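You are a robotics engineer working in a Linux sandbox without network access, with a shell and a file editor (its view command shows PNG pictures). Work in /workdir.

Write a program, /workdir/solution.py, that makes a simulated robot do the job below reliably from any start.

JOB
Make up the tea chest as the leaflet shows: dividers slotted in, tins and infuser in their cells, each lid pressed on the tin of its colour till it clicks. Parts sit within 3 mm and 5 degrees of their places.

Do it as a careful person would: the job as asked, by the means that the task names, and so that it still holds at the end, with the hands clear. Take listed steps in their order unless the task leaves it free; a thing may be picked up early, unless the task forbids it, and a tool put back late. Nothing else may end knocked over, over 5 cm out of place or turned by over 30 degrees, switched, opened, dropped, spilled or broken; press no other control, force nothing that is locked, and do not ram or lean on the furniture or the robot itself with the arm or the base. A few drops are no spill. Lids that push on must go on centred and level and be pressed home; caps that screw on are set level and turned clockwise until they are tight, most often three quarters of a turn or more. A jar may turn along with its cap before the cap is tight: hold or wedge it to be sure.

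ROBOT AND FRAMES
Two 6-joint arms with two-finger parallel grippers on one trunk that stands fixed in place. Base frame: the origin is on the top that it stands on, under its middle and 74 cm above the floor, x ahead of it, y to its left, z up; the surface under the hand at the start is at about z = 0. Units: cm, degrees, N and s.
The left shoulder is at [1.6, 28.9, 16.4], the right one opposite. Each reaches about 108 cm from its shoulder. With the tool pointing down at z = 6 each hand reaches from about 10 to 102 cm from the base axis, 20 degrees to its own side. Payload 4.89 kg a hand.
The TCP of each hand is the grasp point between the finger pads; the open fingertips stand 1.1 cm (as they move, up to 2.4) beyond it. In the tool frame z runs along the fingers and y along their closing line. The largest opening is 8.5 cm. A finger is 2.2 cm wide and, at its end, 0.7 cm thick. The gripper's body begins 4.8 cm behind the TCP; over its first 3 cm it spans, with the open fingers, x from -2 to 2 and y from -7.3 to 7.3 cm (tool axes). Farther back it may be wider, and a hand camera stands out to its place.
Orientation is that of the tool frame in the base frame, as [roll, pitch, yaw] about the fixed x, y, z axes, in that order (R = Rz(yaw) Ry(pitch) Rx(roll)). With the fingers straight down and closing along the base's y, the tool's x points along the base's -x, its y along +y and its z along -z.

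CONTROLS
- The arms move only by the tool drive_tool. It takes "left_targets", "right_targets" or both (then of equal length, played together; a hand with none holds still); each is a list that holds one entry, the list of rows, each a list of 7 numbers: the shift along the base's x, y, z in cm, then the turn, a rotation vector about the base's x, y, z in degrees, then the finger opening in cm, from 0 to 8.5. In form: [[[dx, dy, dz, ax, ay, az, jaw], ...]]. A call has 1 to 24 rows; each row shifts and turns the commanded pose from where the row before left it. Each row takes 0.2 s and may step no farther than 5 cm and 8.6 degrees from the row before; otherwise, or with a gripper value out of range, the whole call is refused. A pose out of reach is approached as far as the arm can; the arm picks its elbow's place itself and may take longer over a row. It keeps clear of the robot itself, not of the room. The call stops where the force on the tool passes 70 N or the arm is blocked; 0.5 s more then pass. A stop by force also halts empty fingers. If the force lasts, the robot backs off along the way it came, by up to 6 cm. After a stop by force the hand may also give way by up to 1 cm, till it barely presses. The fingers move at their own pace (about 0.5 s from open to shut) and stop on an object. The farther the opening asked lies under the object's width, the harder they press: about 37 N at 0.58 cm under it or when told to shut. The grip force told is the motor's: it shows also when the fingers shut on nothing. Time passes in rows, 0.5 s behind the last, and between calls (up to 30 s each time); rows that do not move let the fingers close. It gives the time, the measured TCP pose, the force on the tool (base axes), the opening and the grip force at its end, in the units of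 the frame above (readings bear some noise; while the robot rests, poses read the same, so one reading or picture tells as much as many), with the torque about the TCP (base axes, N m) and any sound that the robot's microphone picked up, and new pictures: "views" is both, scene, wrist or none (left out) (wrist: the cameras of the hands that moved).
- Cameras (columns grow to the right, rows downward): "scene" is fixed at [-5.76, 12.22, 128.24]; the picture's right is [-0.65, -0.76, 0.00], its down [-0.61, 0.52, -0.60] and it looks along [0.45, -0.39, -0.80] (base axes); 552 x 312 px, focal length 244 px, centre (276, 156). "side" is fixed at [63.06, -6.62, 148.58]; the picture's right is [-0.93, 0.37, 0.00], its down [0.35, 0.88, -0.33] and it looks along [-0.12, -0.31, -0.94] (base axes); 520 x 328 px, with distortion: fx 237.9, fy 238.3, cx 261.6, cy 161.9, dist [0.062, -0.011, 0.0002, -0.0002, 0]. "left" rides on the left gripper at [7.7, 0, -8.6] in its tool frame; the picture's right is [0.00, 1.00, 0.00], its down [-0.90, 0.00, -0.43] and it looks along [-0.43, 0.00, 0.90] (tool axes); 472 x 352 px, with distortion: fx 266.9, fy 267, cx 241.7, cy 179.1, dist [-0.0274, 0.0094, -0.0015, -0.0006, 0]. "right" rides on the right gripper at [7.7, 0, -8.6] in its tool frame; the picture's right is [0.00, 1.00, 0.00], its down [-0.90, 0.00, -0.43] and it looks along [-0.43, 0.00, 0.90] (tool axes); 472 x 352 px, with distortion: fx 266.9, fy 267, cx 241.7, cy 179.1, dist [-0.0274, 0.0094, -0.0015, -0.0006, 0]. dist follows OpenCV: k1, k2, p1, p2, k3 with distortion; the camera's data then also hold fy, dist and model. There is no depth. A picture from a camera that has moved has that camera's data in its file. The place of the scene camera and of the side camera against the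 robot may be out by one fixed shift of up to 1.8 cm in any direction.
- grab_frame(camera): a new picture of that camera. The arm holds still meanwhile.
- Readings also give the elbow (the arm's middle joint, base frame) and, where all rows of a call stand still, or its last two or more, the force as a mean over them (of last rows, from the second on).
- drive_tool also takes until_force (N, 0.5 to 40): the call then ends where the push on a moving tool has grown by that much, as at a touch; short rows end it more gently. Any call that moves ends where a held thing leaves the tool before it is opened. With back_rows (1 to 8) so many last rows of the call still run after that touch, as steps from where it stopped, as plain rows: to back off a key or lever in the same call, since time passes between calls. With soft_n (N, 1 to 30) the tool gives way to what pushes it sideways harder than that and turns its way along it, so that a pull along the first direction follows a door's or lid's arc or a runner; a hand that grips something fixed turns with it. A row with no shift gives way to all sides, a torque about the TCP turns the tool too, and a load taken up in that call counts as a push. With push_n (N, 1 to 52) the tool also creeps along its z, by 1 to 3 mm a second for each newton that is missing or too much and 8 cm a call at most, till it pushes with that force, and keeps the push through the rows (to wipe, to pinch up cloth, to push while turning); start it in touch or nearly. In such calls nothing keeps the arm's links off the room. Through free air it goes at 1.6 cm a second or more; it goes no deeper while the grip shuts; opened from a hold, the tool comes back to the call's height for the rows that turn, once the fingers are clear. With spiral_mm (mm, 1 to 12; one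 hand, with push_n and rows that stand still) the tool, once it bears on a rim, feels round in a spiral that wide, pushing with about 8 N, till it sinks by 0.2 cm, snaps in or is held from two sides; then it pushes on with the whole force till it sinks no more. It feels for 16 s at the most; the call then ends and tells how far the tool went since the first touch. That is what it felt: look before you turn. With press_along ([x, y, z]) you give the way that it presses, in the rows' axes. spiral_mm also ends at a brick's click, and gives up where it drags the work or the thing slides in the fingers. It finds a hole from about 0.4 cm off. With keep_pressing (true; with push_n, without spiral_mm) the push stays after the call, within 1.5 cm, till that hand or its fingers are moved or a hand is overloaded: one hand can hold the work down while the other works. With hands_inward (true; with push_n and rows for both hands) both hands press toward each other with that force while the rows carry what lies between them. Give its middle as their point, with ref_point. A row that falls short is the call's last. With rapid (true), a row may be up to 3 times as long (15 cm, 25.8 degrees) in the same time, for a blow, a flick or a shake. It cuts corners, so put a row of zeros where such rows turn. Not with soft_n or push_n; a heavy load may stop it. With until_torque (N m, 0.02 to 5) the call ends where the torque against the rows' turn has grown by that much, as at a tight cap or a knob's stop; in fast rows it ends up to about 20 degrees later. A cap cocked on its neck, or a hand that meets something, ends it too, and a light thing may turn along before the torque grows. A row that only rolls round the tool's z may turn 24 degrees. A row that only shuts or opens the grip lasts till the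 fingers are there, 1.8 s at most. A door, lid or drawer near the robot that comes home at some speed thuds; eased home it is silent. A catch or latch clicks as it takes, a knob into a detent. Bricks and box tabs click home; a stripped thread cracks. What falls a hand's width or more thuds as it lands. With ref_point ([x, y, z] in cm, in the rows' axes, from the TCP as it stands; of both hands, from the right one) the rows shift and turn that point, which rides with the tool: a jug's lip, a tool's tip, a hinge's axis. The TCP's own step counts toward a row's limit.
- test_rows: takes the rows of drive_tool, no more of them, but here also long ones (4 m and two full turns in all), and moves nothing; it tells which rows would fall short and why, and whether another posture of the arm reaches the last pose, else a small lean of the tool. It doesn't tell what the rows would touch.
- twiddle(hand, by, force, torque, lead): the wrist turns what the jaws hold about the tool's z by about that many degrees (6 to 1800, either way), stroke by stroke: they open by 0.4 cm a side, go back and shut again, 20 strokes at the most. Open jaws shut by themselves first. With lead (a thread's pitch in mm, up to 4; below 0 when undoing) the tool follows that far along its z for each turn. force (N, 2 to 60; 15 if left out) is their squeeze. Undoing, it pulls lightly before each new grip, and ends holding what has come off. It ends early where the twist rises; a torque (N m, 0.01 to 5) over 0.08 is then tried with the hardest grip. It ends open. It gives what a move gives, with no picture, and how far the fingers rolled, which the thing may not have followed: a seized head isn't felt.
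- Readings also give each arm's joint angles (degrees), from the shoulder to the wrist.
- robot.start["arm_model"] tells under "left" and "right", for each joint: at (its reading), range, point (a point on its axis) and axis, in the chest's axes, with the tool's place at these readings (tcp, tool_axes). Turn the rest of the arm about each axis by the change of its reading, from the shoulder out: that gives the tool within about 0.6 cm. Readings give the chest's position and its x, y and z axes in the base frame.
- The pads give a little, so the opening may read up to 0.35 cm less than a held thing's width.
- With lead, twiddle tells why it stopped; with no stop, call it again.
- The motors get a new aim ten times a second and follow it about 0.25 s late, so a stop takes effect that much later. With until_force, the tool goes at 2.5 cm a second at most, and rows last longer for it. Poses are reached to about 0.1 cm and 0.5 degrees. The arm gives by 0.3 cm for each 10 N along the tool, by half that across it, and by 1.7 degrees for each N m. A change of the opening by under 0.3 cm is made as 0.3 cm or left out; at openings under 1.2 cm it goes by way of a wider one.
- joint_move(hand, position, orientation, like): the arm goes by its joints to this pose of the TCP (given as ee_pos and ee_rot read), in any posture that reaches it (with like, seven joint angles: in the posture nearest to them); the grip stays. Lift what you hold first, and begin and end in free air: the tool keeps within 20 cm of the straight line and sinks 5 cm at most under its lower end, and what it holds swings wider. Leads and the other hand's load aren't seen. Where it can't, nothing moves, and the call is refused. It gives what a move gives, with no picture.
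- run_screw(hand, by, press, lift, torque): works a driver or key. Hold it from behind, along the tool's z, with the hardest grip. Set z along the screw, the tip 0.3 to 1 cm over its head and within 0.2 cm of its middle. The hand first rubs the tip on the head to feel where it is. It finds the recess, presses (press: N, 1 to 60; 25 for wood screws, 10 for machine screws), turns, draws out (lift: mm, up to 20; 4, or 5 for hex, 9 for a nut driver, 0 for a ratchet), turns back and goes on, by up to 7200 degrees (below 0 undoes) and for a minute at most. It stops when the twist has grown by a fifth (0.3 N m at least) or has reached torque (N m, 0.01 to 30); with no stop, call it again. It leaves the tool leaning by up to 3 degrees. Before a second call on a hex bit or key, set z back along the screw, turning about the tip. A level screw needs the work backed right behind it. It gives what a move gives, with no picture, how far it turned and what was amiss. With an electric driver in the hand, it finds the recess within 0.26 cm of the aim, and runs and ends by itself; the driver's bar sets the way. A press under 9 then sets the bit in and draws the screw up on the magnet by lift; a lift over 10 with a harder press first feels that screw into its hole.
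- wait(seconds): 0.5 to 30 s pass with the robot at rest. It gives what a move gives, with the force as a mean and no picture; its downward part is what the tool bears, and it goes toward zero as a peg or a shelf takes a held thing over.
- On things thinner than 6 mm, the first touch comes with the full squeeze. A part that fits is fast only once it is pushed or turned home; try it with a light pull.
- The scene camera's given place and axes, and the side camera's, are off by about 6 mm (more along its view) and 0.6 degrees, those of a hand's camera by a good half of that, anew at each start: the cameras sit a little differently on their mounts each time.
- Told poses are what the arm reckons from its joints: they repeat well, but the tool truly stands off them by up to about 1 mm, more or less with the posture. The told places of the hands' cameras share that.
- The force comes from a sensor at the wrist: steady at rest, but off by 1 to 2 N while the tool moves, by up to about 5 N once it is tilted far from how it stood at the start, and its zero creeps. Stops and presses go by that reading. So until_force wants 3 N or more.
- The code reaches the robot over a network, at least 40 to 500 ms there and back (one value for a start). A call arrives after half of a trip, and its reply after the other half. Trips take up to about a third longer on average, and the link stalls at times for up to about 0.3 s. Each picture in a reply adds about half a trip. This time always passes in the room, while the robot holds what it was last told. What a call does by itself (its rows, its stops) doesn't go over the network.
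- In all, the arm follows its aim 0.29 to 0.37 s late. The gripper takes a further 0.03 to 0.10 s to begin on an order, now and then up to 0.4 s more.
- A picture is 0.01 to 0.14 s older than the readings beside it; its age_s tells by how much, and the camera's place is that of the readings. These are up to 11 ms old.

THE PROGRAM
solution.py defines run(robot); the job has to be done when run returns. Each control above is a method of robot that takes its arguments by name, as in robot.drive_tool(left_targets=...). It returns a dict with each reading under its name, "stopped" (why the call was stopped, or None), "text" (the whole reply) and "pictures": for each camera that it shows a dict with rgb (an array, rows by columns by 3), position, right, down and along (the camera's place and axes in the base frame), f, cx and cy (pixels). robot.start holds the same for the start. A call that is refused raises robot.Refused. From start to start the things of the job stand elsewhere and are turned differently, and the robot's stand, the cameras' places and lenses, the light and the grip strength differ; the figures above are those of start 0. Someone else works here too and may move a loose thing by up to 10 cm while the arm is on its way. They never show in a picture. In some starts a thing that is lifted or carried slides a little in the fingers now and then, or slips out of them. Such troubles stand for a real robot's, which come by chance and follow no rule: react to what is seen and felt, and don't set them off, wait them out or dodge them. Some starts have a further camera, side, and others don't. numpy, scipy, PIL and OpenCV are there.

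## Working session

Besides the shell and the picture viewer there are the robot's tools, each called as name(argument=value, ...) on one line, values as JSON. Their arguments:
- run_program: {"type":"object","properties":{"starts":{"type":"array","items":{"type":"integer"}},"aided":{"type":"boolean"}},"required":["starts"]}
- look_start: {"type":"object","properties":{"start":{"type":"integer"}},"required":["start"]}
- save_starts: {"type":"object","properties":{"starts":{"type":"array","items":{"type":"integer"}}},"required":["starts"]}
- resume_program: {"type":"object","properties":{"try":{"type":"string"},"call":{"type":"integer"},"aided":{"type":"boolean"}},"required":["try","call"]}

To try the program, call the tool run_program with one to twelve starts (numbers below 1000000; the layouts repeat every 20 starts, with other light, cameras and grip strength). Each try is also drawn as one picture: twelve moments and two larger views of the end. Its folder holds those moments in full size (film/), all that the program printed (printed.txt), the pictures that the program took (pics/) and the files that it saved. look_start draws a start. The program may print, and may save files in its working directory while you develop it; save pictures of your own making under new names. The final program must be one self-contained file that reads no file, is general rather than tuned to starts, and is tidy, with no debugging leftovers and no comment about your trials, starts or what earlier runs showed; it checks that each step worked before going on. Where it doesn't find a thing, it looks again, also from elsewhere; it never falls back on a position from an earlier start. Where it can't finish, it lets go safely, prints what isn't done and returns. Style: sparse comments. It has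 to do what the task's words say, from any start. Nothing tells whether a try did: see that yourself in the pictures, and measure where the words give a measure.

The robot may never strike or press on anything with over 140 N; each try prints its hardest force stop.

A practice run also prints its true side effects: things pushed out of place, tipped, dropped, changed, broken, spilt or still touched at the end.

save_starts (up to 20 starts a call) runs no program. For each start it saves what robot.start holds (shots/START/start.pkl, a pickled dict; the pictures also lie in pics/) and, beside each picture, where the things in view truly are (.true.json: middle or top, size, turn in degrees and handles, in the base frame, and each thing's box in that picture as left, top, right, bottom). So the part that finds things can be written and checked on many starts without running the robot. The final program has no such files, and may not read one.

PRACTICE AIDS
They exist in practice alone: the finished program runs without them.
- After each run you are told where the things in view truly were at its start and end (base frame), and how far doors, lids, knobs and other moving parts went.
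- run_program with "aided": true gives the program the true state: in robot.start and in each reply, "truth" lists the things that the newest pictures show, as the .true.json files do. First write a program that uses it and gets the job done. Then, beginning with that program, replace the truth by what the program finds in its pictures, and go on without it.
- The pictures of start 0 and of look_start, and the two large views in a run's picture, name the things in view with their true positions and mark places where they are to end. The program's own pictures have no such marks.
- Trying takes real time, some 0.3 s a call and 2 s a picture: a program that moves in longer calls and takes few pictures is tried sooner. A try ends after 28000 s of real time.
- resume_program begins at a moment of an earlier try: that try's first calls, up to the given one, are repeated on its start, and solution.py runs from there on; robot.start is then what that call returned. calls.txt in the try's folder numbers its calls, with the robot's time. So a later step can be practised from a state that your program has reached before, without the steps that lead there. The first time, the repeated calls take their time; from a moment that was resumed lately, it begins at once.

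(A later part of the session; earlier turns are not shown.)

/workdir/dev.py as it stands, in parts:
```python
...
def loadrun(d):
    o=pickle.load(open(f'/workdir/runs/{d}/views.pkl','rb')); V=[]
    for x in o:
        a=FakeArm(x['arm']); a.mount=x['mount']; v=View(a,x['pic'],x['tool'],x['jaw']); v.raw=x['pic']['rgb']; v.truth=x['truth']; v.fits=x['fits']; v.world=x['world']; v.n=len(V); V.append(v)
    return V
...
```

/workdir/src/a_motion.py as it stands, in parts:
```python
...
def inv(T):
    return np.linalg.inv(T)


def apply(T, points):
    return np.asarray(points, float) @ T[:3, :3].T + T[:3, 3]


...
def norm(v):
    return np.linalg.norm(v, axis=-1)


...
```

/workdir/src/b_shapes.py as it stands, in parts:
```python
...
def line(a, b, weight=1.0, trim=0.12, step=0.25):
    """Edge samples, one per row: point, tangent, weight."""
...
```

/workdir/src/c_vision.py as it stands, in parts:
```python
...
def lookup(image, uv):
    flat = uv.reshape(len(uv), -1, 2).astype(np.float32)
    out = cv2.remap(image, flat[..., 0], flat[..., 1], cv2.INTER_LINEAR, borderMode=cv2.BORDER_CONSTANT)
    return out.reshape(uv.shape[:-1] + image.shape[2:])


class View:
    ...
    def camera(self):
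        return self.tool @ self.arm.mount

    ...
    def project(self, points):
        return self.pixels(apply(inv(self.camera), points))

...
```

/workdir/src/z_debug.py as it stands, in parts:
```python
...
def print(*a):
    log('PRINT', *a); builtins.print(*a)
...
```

View /workdir/v/a.png

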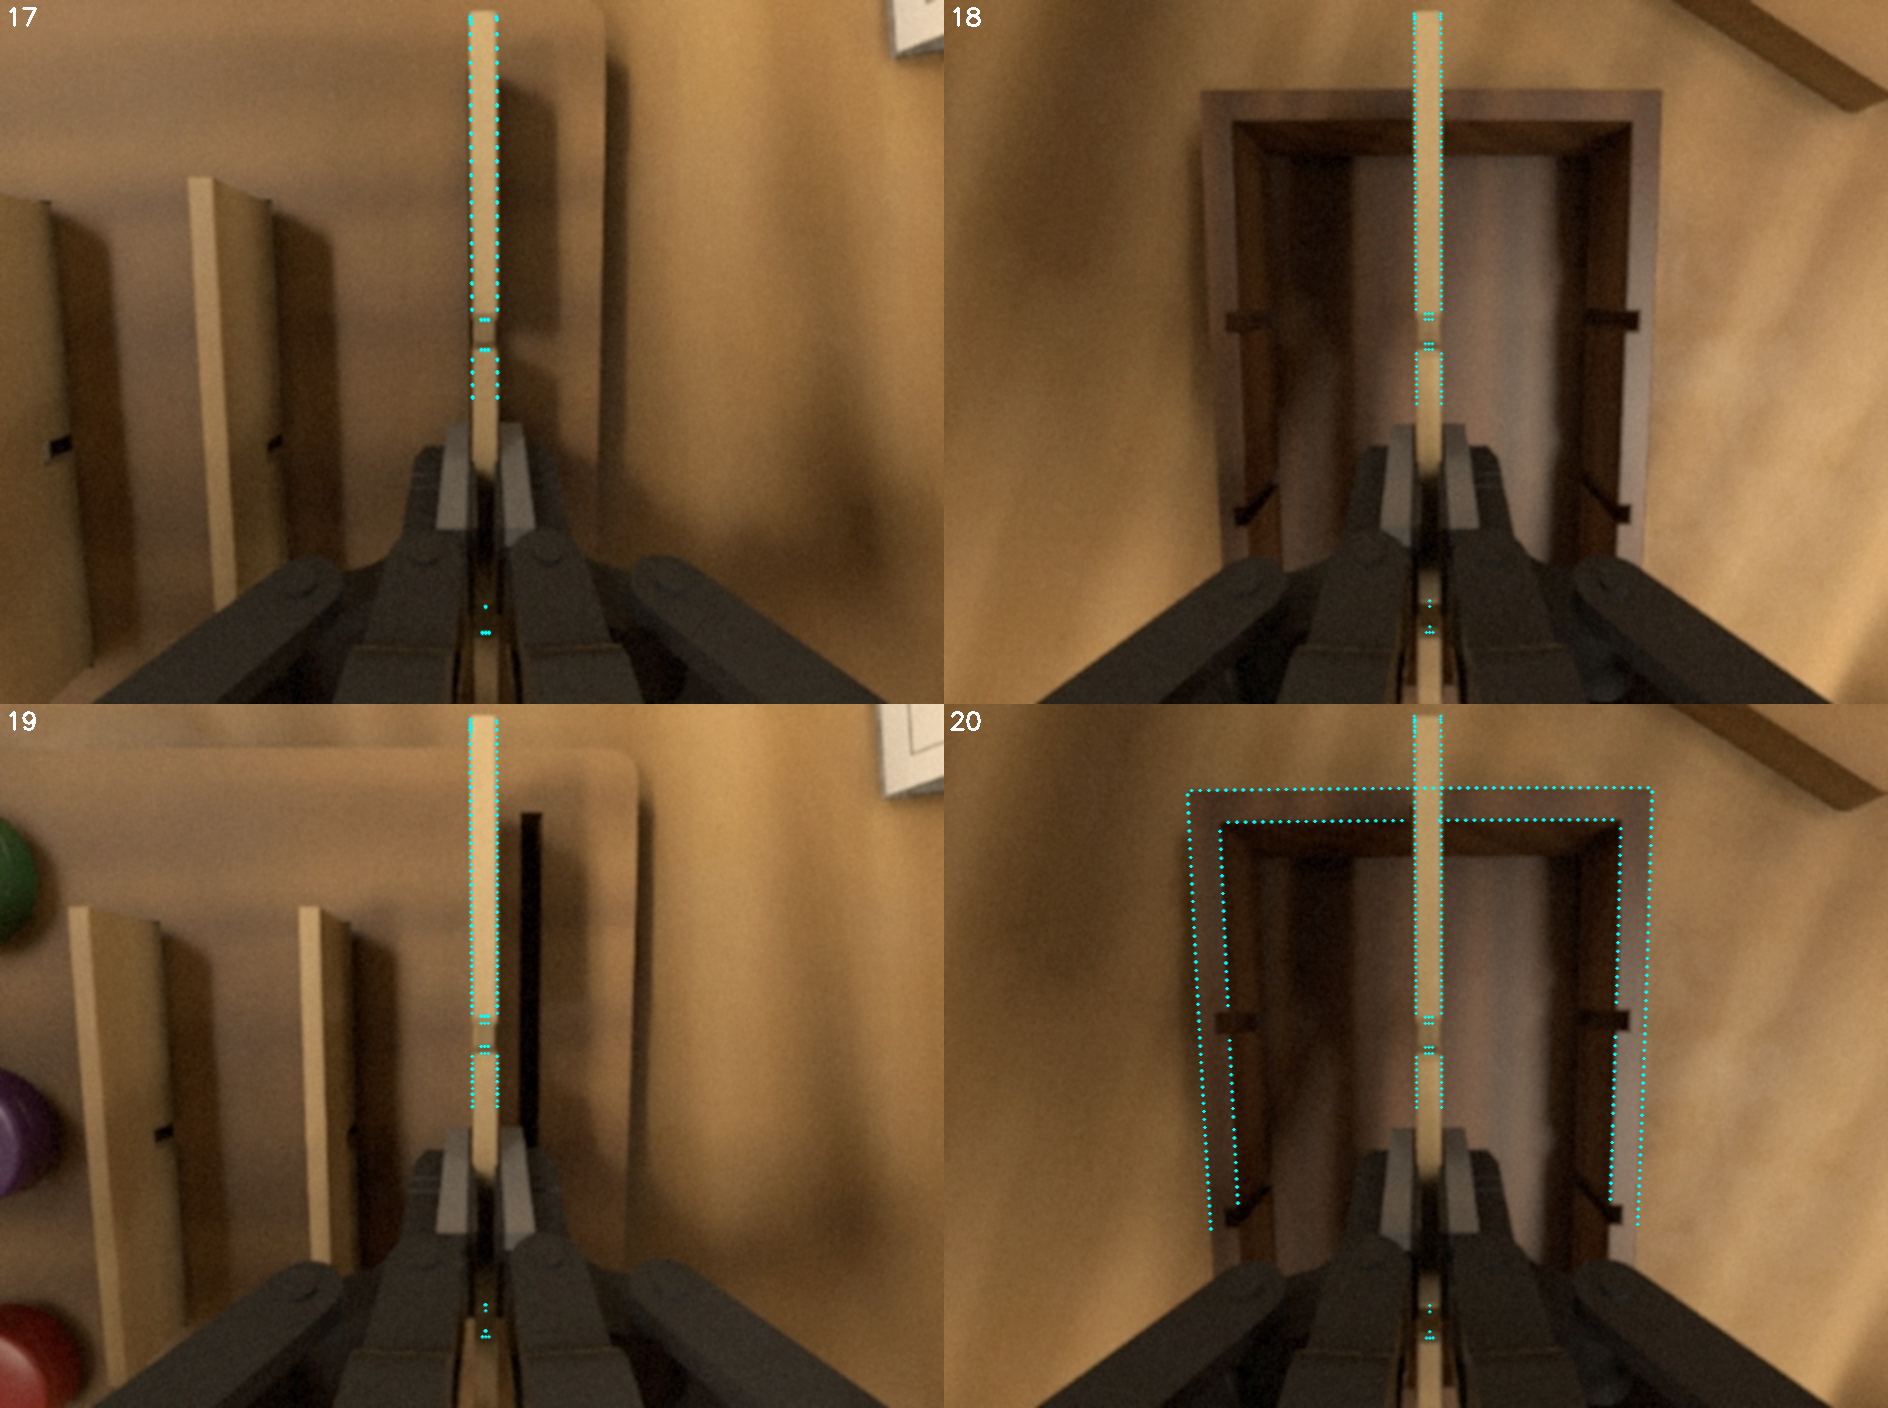

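```bash
cd /workdir && for s in 0 1 4 9 15; do echo "== $s"; grep -E "truth-belief|APPARENT|^PUT|FOLLOW|TILTED|PRINT|^FIND|^RECOVER" runs/014_start$s/log.txt | sed -e "s/('truth-belief', array//" -e 's/APPARENT [a-z]* *[a-z]*/A/' | tr -d '\n' | sed -e 's/PUT/\nPUT/g' -e 's/  */ /g' | cut -c1-330; echo; done
```

```text
== 0
 view 17 ([ 0.02, -0.07, 0. ]), 'tilt', 0, [0.8, 4.8]) A [-0.01 0.82]
PUT long divider view 18 ([0.06, 0.01, 0.04]), 'tilt', 0, [6.3, 10.3]) A [-0.02 0.79] view 21 ([ 0.09, -0.05, -0.01]), 'tilt', 0, [0.8, 4.8]) A [-0. 0.97]
PUT short divider TILTED {'name': 'short divider', 'centre': [35.7, -20.6, 8.3], 'size': [12.4, 0.5, 4.0], 'yaw': 4.0, 'tilt': 4, 'foot_top_z': [5.9, 10.8]} TILTED {'name': 'short divider', 'centre': [33.1, -8.1, 8.0], 'size': [12.4, 0.5, 4.0], 'yaw': 90.0, 'tilt': 4, 'foot_top_z': [5.5, 10.4]} view 22 ([ 0.05, -0.05, -0.28]), '
PUT short divider view 28 ([0.06, 0.01, 0.07]), 'tilt', 0, [6.2, 10.3]) A [-0.02 0.94] view 31 ([-0.11, 0.04, 0.05]), 'tilt', 0, [2.0, 9.5]) A [-0.03 0.71]
PUT red tin view 32 ([-0.06, 0.06, -0.03]), 'tilt', 0, [10.1, 17.7]) A [-0.02 0.71] view 35 ([-0.04, -0.02, 0.05]), 'tilt', 0, [2.0, 9.5]) A [-0.01 0.7 ]
PUT blue tinPRINT blue tin: stopped in row 5 (left hand): the held thing left the tool; the commanded pose is now the measured oneRECOVER blue tinFIND blue tin view 39 ([-0.11, -0.01, 0.05]), 'tilt', 0, [2.0, 9.5]) A [-0.02 0.72]
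PUT blue tin view 40 ([-0.16, 0.01, -0.02]), 'tilt', 0, [10.1, 17.7]) A [-0.02 0.69] view 43 ([-0.04, -0. , 0.05]), 'tilt', 0, [2.0, 9.5]) A [-0.05 0.76]
PUT green tin view 44 ([-0.06, 0.03, -0.02]), 'tilt', 0, [10.2, 17.7]) A [-0.06 0.75] view 47 ([-0.05, -0.02, 0.05]), 'tilt', 0, [2.0, 3.5]) A [0.01 0.59]
PUT red lid view 48 ([-0.05, -0.05, 0.05]), 'tilt', 0, [10.6, 12.1]) A [0.01 0.69] view 51 ([0.01, 0.02, 0.05]), 'tilt', 0, [2.0, 3.5]) A [0.02 0.63]
PUT blue lid view 52 ([0.05, 0.03, 0.05]), 'tilt', 0, [10.6, 12.1]) A [0.03 0.67] view 55 ([0.03, 0.05, 0.05]), 'tilt', 1, [2.0, 3.6]) A [-0.03 0.65]
PUT green lid view 56 ([ 0.05, -0.01, 0.05]), 'tilt', 1, [10.6, 12.2]) A [-0.04 0.74] view 59 ([-0.09, 0.05, 0.04]), 'tilt', 0, [2.0, 9.5]) A [-0. 0.65]
PUT yellow tin view 60 ([-0.02, 0.05, 0.04]), 'tilt', 0, [10.2, 17.7]) A [0.06 0.61] view 63 ([-0.09, -0.01, 0.05]), 'tilt', 0, [2.0, 9.5]) A [-0.03 0.64]
PUT purple tin view 64 ([-0.09, 0.08, -0.02]), 'tilt', 0, [10.2, 17.7]) A [-0.03 0.65] view 67 ([-0.01, 0.02, 0.06]), 'tilt', 0, [2.0, 3.5]) A [-0.02 0.8 ]
PUT yellow lid view 68 ([ 0.03, 0.04, -0.03]), 'tilt', 0, [10.6, 12.1]) A [0. 0.75] view 71 ([ 0.03, -0.05, 0.06]), 'tilt', 0, [2.0, 3.5]) A [-0.01 0.59]
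PUT purple lid view 72 ([ 0.08, -0.02, -0.02]), 'tilt', 0, [10.7, 12.2]) A [0.01 0.71] view 75 ([-0.01, -0.02, 0. ]), 'tilt', 0, [2.0, 9.0]) A[-0.02 0.72]
PUT infuser view 76 ([-0.1 , 0.06, 0.06]), 'tilt', 0, [10.2, 17.3]) A[-0.03 0.79]

== 1
 view 17 ([ 0.03, -0.13, 0.01]), 'tilt', 0, [0.8, 4.8]) A [-0.01 0.8 ]
PUT long divider view 18 ([ 0.08, -0.14, 0. ]), 'tilt', 0, [6.3, 10.3]) A [-0.02 0.88] view 21 ([ 0. , -0.06, 0. ]), 'tilt', 0, [0.8, 4.8]) A [0.01 0.93]
PUT short divider view 22 ([ 0.04, -0.05, 0.01]), 'tilt', 0, [6.2, 10.2]) A [-0.01 0.84] view 25 ([-0.02, -0.03, 0. ]), 'tilt', 0, [0.8, 4.8]) A [0.01 0.94]
PUT short divider view 26 ([ 0.09, -0.03, -0.01]), 'tilt', 0, [6.3, 10.3]) A [0. 0.89] view 29 ([-0.03, 0.02, 0.06]), 'tilt', 0, [2.0, 9.5]) A [-0.03 0.69]
PUT red tin view 30 ([-0.01, -0.05, -0.02]), 'tilt', 1, [10.2, 17.7]) A [-0.04 0.7 ] view 33 ([-0.06, 0.05, 0.05]), 'tilt', 0, [2.0, 9.5]) A [-0.05 0.69]
PUT blue tin view 34 ([-0.07, -0.06, 0.05]), 'tilt', 0, [10.2, 17.7]) A [-0.05 0.74] view 37 ([-0.06, -0.07, 0.04]), 'tilt', 0, [2.0, 9.5]) A [-0.05 0.66]
PUT green tin view 38 ([-0.08, -0.02, -0.04]), 'tilt', 0, [10.2, 17.7]) A [-0.04 0.74] view 41 ([-0. , 0.04, 0.05]), 'tilt', 1, [2.0, 3.6]) A [0.03 0.53]
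PUT red lid view 42 ([ 0.02, -0.1 , 0.01]), 'tilt', 1, [10.6, 12.2]) A [0.02 0.72] view 45 ([ 0.02, -0.03, 0.06]), 'tilt', 1, [2.0, 3.5]) A [0.01 0.78]
PUT blue lid view 46 ([ 0.07, -0.1 , 0.05]), 'tilt', 1, [10.7, 12.3]) A [-0. 0.66] view 49 ([-0.03, -0.03, 0.06]), 'tilt', 0, [2.0, 3.5]) A [0.04 0.65]
PUT green lid view 50 ([ 0.07, -0.09, 0.25]), 'tilt', 0, [10.9, 12.4]) A [-0.04 0.73] view 53 ([-0.06, 0.04, 0.04]), 'tilt', 0, [2.0, 9.5]) A [-0.01 0.64]
PUT yellow tin view 54 ([-0.11, 0.03, -0.02]), 'tilt', 0, [10.1, 17.7]) A [0.05 0.61] view 57 ([-0.09, 0.02, 0.05]), 'tilt', 0, [2.0, 9.5]) A [-0.03 0.68]
PUT purple tin view 58 ([-0.09, 0.01, -0.05]), 'tilt', 0, [10.2, 17.7]) A [-0.03 0.65] view 61 ([-0.07, 0.02, 0.06]), 'tilt', 0, [2.0, 3.5]) A [0.04 0.66]
PUT yellow lid view 62 ([-0.01, -0.08, 0.06]), 'tilt', 0, [10.8, 12.4]) A [0.05 0.81] view 65 ([-0.03, -0.02, 0.06]), 'tilt', 0, [2.0, 3.5]) A [0.01 0.6 ]
PUT purple lid view 66 ([-0.04, -0.12, 0.09]), 'tilt', 0, [10.6, 12.1]) A [0.04 0.65] view 69 ([-0.11, -0.01, -0. ]), 'tilt', 0, [2.0, 9.0]) A[-0. 0.7]
PUT infuser view 70 ([-0.05, 0.04, -0.01]), 'tilt', 0, [10.1, 17.1]) A[-0. 0.81]

== 4
 view 17 ([0.01, 0.02, 0.01]), 'tilt', 0, [0.8, 4.8]) A [0.01 0.93]
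PUT long divider view 18 ([0.02, 0.03, 0.05]), 'tilt', 0, [6.2, 10.3]) A [0.01 0.87] view 21 ([ 0.05, -0.03, 0. ]), 'tilt', 0, [0.8, 4.8]) A [-0.02 0.94]
PUT short divider view 22 ([-0.04, 0.03, -0.01]), 'tilt', 0, [6.3, 10.4]) A [-0.01 0.95] view 25 ([-0.04, 0.03, 0. ]), 'tilt', 0, [0.8, 4.8]) A [0.01 0.97]
PUT short divider view 26 ([-0.02, -0.02, -0.05]), 'tilt', 0, [6.2, 10.3]) A [0.02 0.96] view 29 ([-0.04, 0.05, 0.05]), 'tilt', 0, [2.0, 9.5]) A [-0. 0.73]
PUT red tinPRINT red tin: stopped in row 7 (left hand): the held thing left the tool; the commanded pose is now the measured oneRECOVER red tinFIND red tin view 33 ([-0.02, -0.03, 0.05]), 'tilt', 0, [2.0, 9.5]) A [-0.04 0.78]
PUT red tin view 34 ([0. , 0.01, 0.06]), 'tilt', 0, [10.2, 17.7]) A [-0.04 0.73] view 37 ([-0.03, 0.05, 0.05]), 'tilt', 0, [2.0, 9.5]) A [-0.03 0.73]
PUT blue tin view 38 ([ 0.08, 0.08, -0.02]), 'tilt', 0, [10.2, 17.7]) A [-0.04 0.69] view 41 ([-0.04, -0.02, 0.05]), 'tilt', 0, [2.0, 9.5]) A [-0.01 0.73]
PUT green tin view 42 ([-0.02, 0.01, -0.03]), 'tilt', 1, [10.2, 17.7]) A [0. 0.69] view 45 ([ 0.03, -0.04, 0.06]), 'tilt', 0, [2.0, 3.5]) A [0.01 0.69]
PUT red lid TILTED {'name': 'red tin lid', 'centre': [37.0, 10.0, 11.6], 'size': [4.1, 4.1, 1.5], 'yaw': -29.0, 'tilt': 6, 'foot_top_z': [10.6, 12.5]} TILTED {'name': 'red tin lid', 'centre': [37.0, 9.9, 10.9], 'size': [4.1, 4.1, 1.5], 'yaw': -29.0, 'tilt': 6, 'foot_top_z': [9.9, 11.9]} view 46 ([ 0.02, 0.06, -0.45]), 'tilt', 6,
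PUT blue lid view 50 ([-0.04, -0.02, 0.05]), 'tilt', 0, [10.6, 12.1]) A [-0.01 0.72]

== 9
 view 19 ([0.05, 0. , 0.01]), 'tilt', 0, [0.8, 4.8]) A [0.01 0.82]
PUT long divider view 20 ([ 0.05, -0.01, 0.01]), 'tilt', 0, [6.2, 10.3]) A [0.02 0.81] view 23 ([ 0.03, -0.05, -0. ]), 'tilt', 0, [0.8, 4.8]) A [0.01 0.95]
PUT short divider view 24 ([-0.01, -0.07, -0.02]), 'tilt', 0, [6.2, 10.3]) A [0.04 0.97] view 27 ([ 0.03, -0.09, 0. ]), 'tilt', 0, [0.8, 4.8]) A [-0.01 0.86]
PUT short divider view 28 ([ 0.08, -0.04, 0.02]), 'tilt', 0, [6.2, 10.2]) A [-0.01 0.97] view 31 ([-0.01, 0.01, 0.05]), 'tilt', 0, [2.0, 9.5]) A [-0.06 0.76]
PUT red tin view 32 ([-0.04, -0.04, 0. ]), 'tilt', 0, [10.1, 17.7]) A [-0.05 0.72] view 35 ([ 0.06, -0. , 0.05]), 'tilt', 0, [2.0, 9.5]) A [-0.03 0.75]
PUT blue tin view 36 ([ 0.01, -0.01, 0. ]), 'tilt', 0, [10.1, 17.7]) A [-0.04 0.72] view 39 ([-0.01, -0.01, 0.05]), 'tilt', 0, [2.0, 9.5]) A [0. 0.74]
PUT green tin view 40 ([-0.02, 0.06, 0.03]), 'tilt', 0, [10.1, 17.6]) A [0. 0.73] view 43 ([ 0.01, -0.03, 0.05]), 'tilt', 0, [2.0, 3.5]) A [0.05 0.67]
PUT red lid view 44 ([ 0.1 , -0.07, 0.05]), 'tilt', 0, [10.6, 12.1]) A [0.06 0.67]

== 15
 view 17 ([-0. , -0.07, 0.01]), 'tilt', 0, [0.8, 4.8]) A [-0.02 0.84]
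PUT long divider view 18 ([0.06, 0.04, 0. ]), 'tilt', 0, [6.4, 10.4]) A [-0.02 0.86] view 21 ([-0.06, 0.05, 0.01]), 'tilt', 0, [0.8, 4.8]) A [0.01 0.93]
PUT short divider view 22 ([-0.05, -0.05, 0.02]), 'tilt', 0, [6.3, 10.3]) A [0.02 0.98] view 25 ([0.03, 0.01, 0.01]), 'tilt', 0, [0.8, 4.8]) A [-0. 0.94]
PUT short divider view 26 ([-0.03, -0.01, -0.03]), 'tilt', 0, [6.3, 10.3]) A [-0.01 0.98] view 29 ([-0.01, -0.04, 0.05]), 'tilt', 0, [2.0, 9.5]) A [-0.03 0.67]
PUT red tin view 30 ([ 0. , 0.01, -0.02]), 'tilt', 0, [10.2, 17.7]) A [-0.05 0.75] view 33 ([0.02, 0.03, 0.05]), 'tilt', 0, [2.0, 9.5]) A [-0.02 0.76]
PUT blue tin view 34 ([ 0.03, 0.03, -0. ]), 'tilt', 1, [10.2, 17.8]) A [-0.03 0.72] view 37 ([-0. , 0.04, 0.05]), 'tilt', 0, [2.0, 9.5]) A [0.02 0.71]
PUT green tin view 38 ([-0.02, 0.03, -0.02]), 'tilt', 0, [10.2, 17.7]) A [0.02 0.76] view 41 ([-0.06, -0.06, 0.06]), 'tilt', 0, [2.0, 3.5]) A [0. 0.55]
PUT red lid view 42 ([-0.02, -0.02, -0.01]), 'tilt', 0, [10.6, 12.1]) A [0.05 0.71] view 45 ([-0.01, -0.02, 0.06]), 'tilt', 0, [2.0, 3.5]) A [0.05 0.67]
PUT blue lid view 46 ([-0.08, 0.04, 0. ]), 'tilt', 0, [10.5, 12.1]) A [0.06 0.71]
```

```bash
cd /workdir && awk '/^PUT short divider/{c++} c==1' runs/014_start0/log.txt | head -60 | sed -e 's/the force on the tool changed.*got//' | cut -c1-200; echo; awk '/^PUT red lid/{c++} c==1' runs/014_start4/log.txt | head -42 | sed -e 's/the force on the tool changed.*got//'| cut -c1-200
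```

```text
PUT short divider
  #88 test right every row is in reach
  #89 t226 r 24 [-0.28 13.45  4.2 ]  -> [ 33.41 -20.83  11.     4.1   -0.2    0.1 ] w 0.48 g 34.1 F [-0.7, -0.2, 0.0] M [0.01, -0.09, 0.02]  
    TILTED {'name': 'short divider', 'centre': [35.7, -20.6, 8.3], 'size': [12.4, 0.5, 4.0], 'yaw': 4.0, 'tilt': 4, 'foot_top_z': [5.9, 10.8]}
  #90 t230 r 20 [-0.22 10.46 -0.25]  -> [ 33.05 -10.38  10.67  90.4   -0.3    0.  ] w 0.48 g 34.2 F [0.0, -0.2, 1.0] M [0.01, 0.0, 0.01]  
    TILTED {'name': 'short divider', 'centre': [33.1, -8.1, 8.0], 'size': [12.4, 0.5, 4.0], 'yaw': 90.0, 'tilt': 4, 'foot_top_z': [5.5, 10.4]}
  #91 t232 r 2 [0. 0. 0.] {'views': 'wrist'} -> [ 33.06 -10.38  10.67  90.4   -0.3    0.  ] w 0.48 g 34.1 F [-0.4, -0.2, 0.8] M [0.02, -0.05, 0.02]  
  view 22 ('truth-belief', array([ 0.05, -0.05, -0.28]), 'tilt', 4, [5.5, 10.4])
    fit Divider [22]  [ 33.05  -8.06   6.27 -89.6    0.1    0.  ] d [-0.   -0.02 -0.01  0.    0.    0.  ] share 0.58 seen 21
    fit Divider [22]  [ 33.05  -7.9    6.4  -89.6    0.1    0.  ] d [-0.    0.15  0.11  0.    0.    0.  ] share 0.96 seen 19
    APPARENT short divider [-0.19  0.96]
FOLLOW_SLIDE short divider 
  #92 t237 r 24 [ -0.32 -14.01   0.24]  -> [ 32.75 -24.39  10.95 -26.5   -0.2    0.2 ] w 0.48 g 34.2 F [-0.8, 0.9, 0.1] M [-0.13, -0.11, 0.01]  
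    TILTED {'name': 'short divider', 'centre': [34.8, -25.4, 8.3], 'size': [12.4, 0.5, 4.0], 'yaw': -26.0, 'tilt': 4, 'foot_top_z': [5.8, 10.7]}
  #93 t242 r 19 [-0.22 -9.58 -0.51]  -> [  32.41  -34.04   10.41 -106.7    -0.2     0.1 ] w 0.48 g 33.6 F [-0.4, 0.5, 0.6] M [-0.08, -0.03, 0.02]  
    TILTED {'name': 'short divider', 'centre': [31.8, -36.2, 7.7], 'size': [12.4, 0.5, 4.0], 'yaw': -107.0, 'tilt': 4, 'foot_top_z': [5.3, 10.2]}
  #94 t247 r 24 [ 0.09  0.03 -5.8 ] {'until_force': 18} -> [  32.57  -34.04    6.47 -106.8    -0.4     0.  ] w 0.48 g 34.3 F [0.2, 0.2, 1.4] M [-0.01, -0.05, 0.0] stopped in row 21 (right hand):  
  #95 t249 r 5 [0. 0. 1.]  -> [  32.38  -34.04    7.38 -106.8    -0.5     0.  ] w 0.48 g 34.2 F [-0.8, 0.8, -0.4] M [-0.13, -0.11, 0.0]  
  #96 t250 r 2 [0. 0. 0.] {'views': 'wrist'} -> [  32.38  -34.04    7.38 -106.8    -0.5     0.  ] w 0.48 g 33.9 F [-0.8, 0.6, -0.4] M [-0.08, -0.12, 0.01]  
  view 23 ('truth-belief', array([ 0.01, -0.02, -0.01]), 'tilt', 0, [2.9, 7.0])
    fit Divider [23]  [ 31.69 -36.27   2.91  73.2    0.1    0.  ] d [ 0.    0.02 -0.   -0.    0.   -0.  ] share 0.94 seen 21
    fit Divider [23]  [ 31.69 -36.27   2.91  73.2    0.1    0.  ] d [ 0.    0.02 -0.   -0.    0.   -0.  ] share 0.94 seen 21
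    fit Divider [23]  [ 31.69 -36.27   2.91  73.2    0.1    0.  ] d [-0. -0.  0. -0. -0.  0.] share 0.94 seen 21
    fit Divider [23]  [ 31.69 -36.27   2.91  73.2    0.1    0.  ] d [-0. -0.  0. -0. -0.  0.] share 0.94 seen 21
    APPARENT short divider [-0.    0.94]
  #97 test right every row is in reach
  #98 t256 r 24 [ 0.43 13.28  3.58]  -> [ 32.79 -20.71  11.04   4.    -0.2    0.4 ] w 0.48 g 34.0 F [-0.6, 1.0, 0.0] M [-0.14, -0.08, 0.01]  
  #99 t261 r 20 [ 0.33 10.33 -0.25]  -> [ 33.1  -10.33  10.75  90.5   -0.2    0.2 ] w 0.48 g 33.8 F [-0.7, 0.5, 0.8] M [-0.07, -0.09, 0.02]  
  #100 t262 r 2 [0. 0. 0.] {'views': 'wrist'} -> [ 33.11 -10.32  10.76  90.5   -0.2    0.1 ] w 0.48 g 34.3 F [-0.6, 0.5, 1.2] M [-0.08, -0.08, 0.01]  
  view 24 ('truth-belief', array([0.  , 0.01, 0.02]), 'tilt', 0, [6.3, 10.3])
    fit Divider [24]  [ 33.09  -8.01   6.29 -89.5   -0.2   -0.1 ] d [-0.01  0.01  0.   -0.    0.   -0.  ] share 0.96 seen 21
    fit Divider [24]  [ 33.09  -8.01   6.29 -89.5   -0.2   -0.1 ] d [-0.01  0.01  0.01 -0.    0.   -0.  ] share 0.96 seen 21
    APPARENT short divider [-0.01  0.96]
    fit Chest [24]  [36.27 -8.06 -0.04  0.14  0.    0.  ] d [ 0.03  0.03 -0.    0.    0.   -0.26] share 0.83 seen 312
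    fit Chest [24]  [36.27 -8.06 -0.04  0.14  0.    0.  ] d [ 0.03  0.03 -0.    0.    0.   -0.26] share 0.83 seen 312
  #101 t264 r 5 [ 0.08 -0.03 -0.01]  -> [ 33.19 -10.41  10.74  90.    -0.2    0.2 ] w 0.48 g 34.4 F [-0.5, 0.4, 0.7] M [-0.06, -0.07, 0.02]  
  #102 t265 r 1 [ 0.02  0.02 -0.31] {'until_force': 5} -> [ 33.25 -10.34  10.46  90.    -0.2    0.2 ] w 0.48 g 33.5 F [-0.5, 0.3, 0.7] M [-0.05, -0.07, 0.01]  
  #103 t267 r 6 [ 0.    0.   -0.85]  -> [ 33.2  -10.36   9.66  90.4   -0.2    0.1 ] w 0.48 g 34.2 F [-0.6, 0.2, 0.7] M [-0.04, -0.08, 0.01]  
  #104 t269 r 6 [ 0.02 -0.01 -0.05]  -> [ 33.19 -10.38   9.61  90.2   -0.3    0.1 ] w 0.48 g 34.2 F [-0.9, 0.4, 0.6] M [-0.06, -0.13, 0.01]  
  #105 t271 r 6 [ 0.02 -0.   -0.02]  -> [ 33.24 -10.36   9.53  90.1   -0.4    0.  ] w 0.48 g 34.0 F [-0.8, 0.7, 0.7] M [-0.09, -0.13, 0.02]  
  #106 t273 r 6 [-0.02 -0.02  0.04]  -> [ 33.18 -10.39   9.58  90.1   -0.4    0.  ] w 0.48 g 34.2 F [-0.5, 1.2, 0.2] M [-0.18, -0.06, 0.02]  
    settled in 4 miss [[0.026, 0.002, 0.002], [0.034, 0.002, 0.002]] [-0.   -0.    0.04]
  #107 t275 r 6 [ 0.   0.  -1.2] {'until_force': 4} -> [ 33.23 -10.39   8.38  90.1   -0.4    0.  ] w 0.48 g 34.2 F [-0.8, 0.5, 0.1] M [-0.08, -0.11, 0.02]  
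  #108 t280 r 15 [ 0.    0.   -3.65] {'until_force': 12} -> [ 33.24 -10.37   5.26  90.1   -0.4    0.  ] w 0.48 g 33.1 F [-0.8, 0.3, 1.6] M [-0.05, -0.13, 0.03] stopped in row 15 (right hand):  
  #109 t281 r 3 [0. 0. 0.]  -> [ 33.24 -10.37   5.25  90.1   -0.4    0.  ] w 1.0 g 0.1 F [-0.9, -0.1, 0.6] M [0.01, -0.13, 0.02]  
  #110 t283 r 6 [0. 0. 6.]  -> [ 33.21 -10.38  11.22  90.1   -0.4    0.  ] w 1.0 g 0.0 F [-0.8, 0.4, 0.4] M [-0.07, -0.1, 0.0]  
  #111 t284 r 2 [0. 0. 0.] {'views': 'wrist'} -> [ 33.21 -10.38  11.22  90.1   -0.4    0.  ] w 3.49 g 0.1 F [-0.8, 0.4, 0.5] M [-0.07, -0.1, 0.0]  
  view 25
    fit Divider [25]  [ 33.23  -8.07   0.85 -89.86   0.     0.  ] d [0.01 0.   0.09 0.   0.   0.  ] share 0.98 seen 77
    fit Divider [25]  [ 33.23  -8.07   0.85 -89.86   0.     0.  ] d [ 0.01  0.    0.09  0.    0.   -0.  ] share 0.98 seen 77
PICK short divider
  #112 test right every row is in reach
  #113 t290 r 24 [  4.13 -18.36  -0.45]  -> [ 37.36 -28.81  10.8  -51.3   -0.2    0.3 ] w 2.99 g 0.1 F [-1.0, 0.5, -0.1] M [-0.07, -0.13, 0.0]  
  #114 t294 r 11 [ 1.62 -7.18 -0.18]  -> [  39.02  -35.98   10.61 -106.5     0.2     0.  ] w 2.99 g 0.0 F [-1.2, 0.7, 0.2] M [-0.1, -0.16, 0.01]  
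  #115 t295 r 2 [0. 0. 0.] {'views': 'wrist'} -> [  39.02  -35.97   10.61 -106.5     0.2     0.  ] w 2.99 g 0.0 F [-1.1, 0.6, 0.2] M [-0.09, -0.15, 0.01]  
  view 26
    fit Divider [26]  [ 38.3  -38.12   0.8   73.48   0.     0.  ] d [-0.02  0.01 -0.    0.    0.    0.01] share 0.96 seen 104
    fit Divider [26]  [ 38.3  -38.12   0.8   73.48   0.     0.  ] d [-0.02  0.01 -0.    0.    0.    0.01] share 0.96 seen 104
  #116 t297 r 5 [-0.05  0.05 -1.91]  -> [  38.96  -35.9     8.69 -106.5     0.2     0.  ] w 1.89 g 0.1 F [-0.7, 0.8, 0.4] M [-0.12, -0.08, 0.02]  
  #117 t299 r 8 [-0.   -0.01 -3.59] {'until_force': 6} -> [  38.92  -35.92    5.08 -106.5     0.2     0.  ] w 1.89 g 0.1 F [-0.8, -0.1, 0.5] M [0.01, -0.11, 0.03]  

PUT red lid
  #224 test right every row is in reach
  #225 t428 r 24 [10.14 41.64  7.64]  -> [37.28 10.2  13.92 49.4  10.   -0.2 ] w 4.08 g 31.8 F [0.9, -0.2, -0.5] M [0.0, 0.1, -0.05]  
    TILTED {'name': 'red tin lid', 'centre': [37.0, 10.0, 11.6], 'size': [4.1, 4.1, 1.5], 'yaw': -29.0, 'tilt': 6, 'foot_top_z': [10.6, 12.5]}
  #226 t430 r 5 [ 0.    0.   -0.63]  -> [37.23 10.14 13.29 49.4  10.1  -0.2 ] w 4.08 g 32.0 F [0.1, -0.6, -0.1] M [0.09, 0.01, -0.04]  
    TILTED {'name': 'red tin lid', 'centre': [37.0, 9.9, 10.9], 'size': [4.1, 4.1, 1.5], 'yaw': -29.0, 'tilt': 6, 'foot_top_z': [9.9, 11.9]}
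  #227 t431 r 2 [0. 0. 0.] {'views': 'wrist'} -> [37.23 10.14 13.29 49.4  10.   -0.2 ] w 4.08 g 32.0 F [0.4, -0.5, 0.1] M [0.07, 0.04, -0.04]  
  view 46 ('truth-belief', array([ 0.02,  0.06, -0.45]), 'tilt', 6, [9.9, 11.9])
    fit Lid [46]  [36.98  9.83 10.6  64.43  0.05 -0.19] d [-0.01 -0.01 -0.01 -0.   -0.   -0.  ] share 0.49 seen 60
    fit Lid [46]  [36.97  9.83 10.59 64.43  0.05 -0.19] d [-0.01 -0.01 -0.01 -0.   -0.   -0.  ] share 0.49 seen 60
    APPARENT red lid [0.01 0.49]
    fit Tin [46]  [34.16  6.4   0.76  4.41  0.    0.  ] d [ 0.06 -0.05  0.    0.    0.    0.02] share 0.95 seen 126
    fit Tin [46]  [34.16  6.4   0.76  4.4   0.    0.  ] d [ 0.06 -0.05  0.    0.    0.    0.01] share 0.95 seen 126
  #228 t433 r 6 [-2.83 -3.45  0.01]  -> [34.39  6.72 13.27 49.4  10.   -0.2 ] w 4.08 g 32.7 F [1.0, 0.1, -0.1] M [-0.01, 0.13, -0.05]  
    TILTED {'name': 'red tin lid', 'centre': [34.2, 6.5, 10.9], 'size': [4.1, 4.1, 1.5], 'yaw': -29.0, 'tilt': 6, 'foot_top_z': [9.9, 11.9]}
  #229 t434 r 3 [ 0.02 -0.02 -1.13] {'until_force': 5} -> [34.45  6.71 12.18 49.4  10.1  -0.2 ] w 4.08 g 32.4 F [0.6, -0.4, 0.3] M [0.06, 0.08, -0.04]  
    TILTED {'name': 'red tin lid', 'centre': [34.2, 6.4, 9.8], 'size': [4.1, 4.1, 1.5], 'yaw': -29.0, 'tilt': 6, 'foot_top_z': [8.8, 10.8]}
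  #230 t436 r 6 [ 0.    0.   -0.85]  -> [34.48  6.68 11.49 49.6  10.3   0.3 ] w 4.05 g 32.4 F [0.6, -0.6, 4.0] M [-0.09, 0.23, -0.05]  
    TILTED {'name': 'red tin lid', 'centre': [34.2, 6.4, 9.1], 'size': [4.1, 4.1, 1.5], 'yaw': -29.0, 'tilt': 4, 'foot_top_z': [8.2, 10.0]}
  #231 t438 r 6 [-0.03  0.02 -0.14]  -> [34.39  6.67 11.16 49.3  10.1   0.3 ] w 4.05 g 32.7 F [1.1, 0.0, 0.3] M [-0.01, 0.13, -0.05]  
  #232 t440 r 6 [0.03 0.02 0.11]  -> [34.44  6.71 11.41 49.5  10.2   0.2 ] w 4.05 g 32.3 F [0.1, -0.4, 2.5] M [-0.09, 0.1, -0.03]  
    settled in 3 miss [[-0.014, -0.01, -0.116], [-0.009, -0.012, -0.105]] [ 0.02 -0.28 -0.07]
PRESS red lid 
  #233 t444 r 24 [ 0.    0.   -2.79] {'until_force': 24} -> [34.48  6.77 10.49 49.5  10.    0.3 ] w 4.05 g 32.2 F [0.3, 0.4, 1.0] M [-0.02, 0.01, -0.02] stopped in row 16 (right hand):  HEARD snap
  #234 t445 r 3 [0. 0. 0.]  -> [34.46  6.7  10.49 49.5  10.    0.3 ] w 4.56 g 0.0 F [0.5, 0.3, -0.5] M [-0.05, 0.07, -0.03]  
  #235 t447 r 6 [0. 0. 6.]  -> [34.47  6.72 16.46 49.5  10.    0.3 ] w 4.56 g 0.0 F [0.9, 0.0, -0.7] M [-0.02, 0.12, -0.06]  
  #236 t448 r 2 [0. 0. 0.] {'views': 'wrist'} -> [34.47  6.72 16.46 49.5  10.    0.3 ] w 7.16 g 0.1 F [0.6, 0.0, -0.9] M [-0.03, 0.09, -0.05]  
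  view 47
    fit Lid [47]  [34.34  6.58  7.14 64.4   0.    0.  ] d [ 0.18  0.18 -0.27  0.    0.    0.  ] share 0.91 seen 62
    fit Lid [47]  [34.34  6.58  7.16 64.4   0.    0.  ] d [ 0.17  0.18 -0.26  0.    0.    0.  ] share 0.93 seen 61
PICK blue lid
  #237 test right every row is in reach
  #238 t454 r 18 [-13.25 -26.56  -6.34]  -> [ 21.26 -19.79  10.16  29.9    0.    -0.3 ] w 6.64 g 0.0 F [-0.5, 0.3, 0.5] M [-0.04, -0.07, 0.0]  
  #239 t455 r 2 [0. 0. 0.] {'views': 'wrist'} -> [ 21.26 -19.79  10.16  29.9   -0.1   -0.3 ] w 6.64 g 0.0 F [-0.4, 0.7, 1.0] M [-0.1, -0.05, 0.0]  
  view 48
    fit Lid [48]  [ 21.28 -19.79   2.     0.     0.     0.  ] d [ 0.05  0.04 -0.    0.    0.    0.  ] share 0.81 seen 89
    fit Lid [48]  [ 21.27 -19.79   2.     0.     0.     0.  ] d [ 0.05  0.04 -0.    0.    0.    0.  ] share 0.81 seen 89
  #240 t456 r 5 [ 0.03  0.01 -1.92]  -> [ 21.28 -19.78   8.26  29.9    0.    -0.3 ] w 5.51 g 0.1 F [-0.1, -0.3, -0.3] M [0.04, -0.02, 0.0]  
  #241 t459 r 8 [-0.   -0.01 -3.62] {'until_force': 6} -> [ 21.27 -19.8    4.65  29.9    0.    -0.3 ] w 5.51 g 0.1 F [1.0, 0.2, 0.3] M [-0.03, 0.14, 0.0]  
  #242 t460 r 3 [0. 0. 0.]  -> [ 21.29 -19.79   4.65  29.9    0.2    0.1 ] w 4.08 g 32.5 F [0.5, 0.2, 0.3] M [-0.03, 0.07, -0.01]  
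  #243 t461 r 2 [0. 0. 0.] {'views': 'wrist'} -> [ 21.28 -19.79   4.65  29.9    0.2    0.1 ] w 4.08 g 32.2 F [0.3, 0.4, 0.5] M [-0.04, 0.03, -0.01]  
  view 49 ('truth-belief', array([-0.07, -0.01,  0.05]), 'tilt', 0, [2.0, 3.5])
```

```bash
cd /workdir && cat > t8.py <<'E'
from dev import *
ims=[]
for s,(a,b,c) in {0:(16,17,18),1:(16,17,18),4:(16,17,18),5:(16,17,18),9:(18,19,20),15:(16,17,18)}.items():
    V=loadrun(f'014_start{s}')
    for i in (a,b,c):
        v=V[i]; T=v.fits[0][3] if i==a else dict((n,p) for n,p,_ in v.world)['long divider']
        eye=apply(inv(T),v.camera[:3,3]); sg=np.sign(eye[0])
        x,y=np.meshgrid(np.arange(1.5,10,0.005),np.arange(-0.4,0.4,0.01))
        P=apply(T,np.stack([sg*x,y,0*x+4],-1).reshape(-1,3)).reshape(*x.shape,3)
        im=lookup(v.raw.astype(np.float32),v.project(P))
        im=np.clip(im*1.2,0,255).astype(np.uint8)[:,:,::-1].copy()
        for m in (2.75,3.35,9.2): cv2.line(im,(int((m-1.5)/.005),0),(int((m-1.5)/.005),20),(255,255,0),1)
        cv2.putText(im,f'{s}:{i} eye {eye[0]*sg:.1f} {eye[2]-4:.1f}',(600,20),0,.6,(255,255,255),1)
        ims.append(im)
        prof=lookup(v.rgb,v.project(P))[30:50].mean(0); d=norm(prof[4:]-prof[:-4]); xs=x[0,2:-2]
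        pk=[(round(xs[k],2),round(float(d[k]*50))) for k in range(1,len(d)-1) if d[k]==d[max(0,k-25):k+25].max() and d[k]*50>60]
        print(s,i,eye.round(1),pk)
cv2.imwrite('v/a.png',np.vstack(ims))
E
python t8.py | sed 's/np.float64//g'
```

```text
0 16 [ 3.7  0.2 20.2] [((1.53), 70), ((1.69), 76), ((2.76), 883), ((3.47), 476), ((9.21), 833), ((9.9), 233)]
0 17 [ 3.6 -0.  14.6] [((2.73), 1379), ((3.44), 655), ((3.71), 65), ((3.88), 65), ((4.64), 65), ((9.14), 10255)]
0 18 [ 3.6 -0.  14.6] [((2.74), 2028), ((3.1), 86), ((3.31), 1057), ((3.44), 1229), ((9.14), 10590)]
1 16 [ 3.8 -0.2 20. ] [((2.78), 607), ((3.48), 491), ((9.19), 812), ((9.88), 193)]
1 17 [ 3.6 -0.3 14.4] [((2.49), 69), ((2.74), 703), ((3.47), 937), ((9.08), 7782)]
1 18 [ 3.6 -0.3 14.4] [((2.74), 976), ((3.31), 743), ((3.47), 572), ((9.08), 7244)]
4 16 [-3.8  0.3 20.4] [((1.58), 74), ((2.05), 90), ((2.73), 680), ((2.89), 511), ((3.47), 590), ((8.86), 63), ((9.19), 927), ((9.97), 86)]
4 17 [-3.8  0.2 14.9] [((1.97), 62), ((2.13), 87), ((2.56), 224), ((2.77), 921), ((2.94), 395), ((3.49), 912), ((5.84), 67), ((7.04), 60), ((9.22), 945), ((9.58), 6148)]
4 18 [-3.8  0.2 14.9] [((2.34), 62), ((2.77), 962), ((2.94), 595), ((3.49), 677), ((9.22), 2100), ((9.58), 6018)]
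5 16 [ 3.8 -0.2 20. ] [((2.71), 546), ((3.52), 354), ((9.15), 762)]
5 17 [ 3.8  0.1 14.6] [((1.7), 90), ((2.77), 868), ((3.49), 471), ((4.51), 69), ((6.33), 66), ((6.59), 61), ((6.74), 62), ((7.56), 97), ((9.15), 903), ((9.37), 5233)]
5 18 [ 3.8  0.1 14.6] [((2.03), 70), ((2.77), 765), ((3.13), 155), ((3.47), 413), ((4.43), 61), ((4.58), 68), ((5.58), 64), ((6.18), 70), ((7.96), 64), ((9.14), 855), ((9.36), 4925)]
9 18 [-4.1 -0.1 21. ] [((2.74), 617), ((2.94), 449), ((2.95), 449), ((3.52), 332), ((9.17), 783)]
9 19 [-4.2 -0.1 15.5] [((2.77), 571), ((3.0), 126), ((3.48), 342), ((9.2), 750), ((9.67), 237)]
9 20 [-4.2 -0.1 15.5] [((2.21), 65), ((2.78), 793), ((3.0), 466), ((3.48), 695), ((4.45), 61), ((9.16), 578)]
15 16 [ 3.9 -0.5 20.7] [((2.75), 918), ((3.49), 516), ((9.17), 822), ((9.96), 345)]
15 17 [ 3.7 -0.2 15.2] [((1.75), 70), ((1.9), 82), ((2.12), 65), ((2.73), 1059), ((3.47), 686), ((5.36), 72), ((6.35), 71), ((6.9), 61), ((7.4), 60), ((9.17), 1138), ((9.5), 5124)]
15 18 [ 3.7 -0.2 15.2] [((1.57), 62), ((1.78), 67), ((2.1), 64), ((2.25), 68), ((2.26), 68), ((2.73), 1301), ((3.47), 1018), ((4.5), 76), ((6.74), 72), ((6.99), 61), ((7.48), 80), ((9.2), 532), ((9.49), 6961), ((9.5), 6961)]
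```

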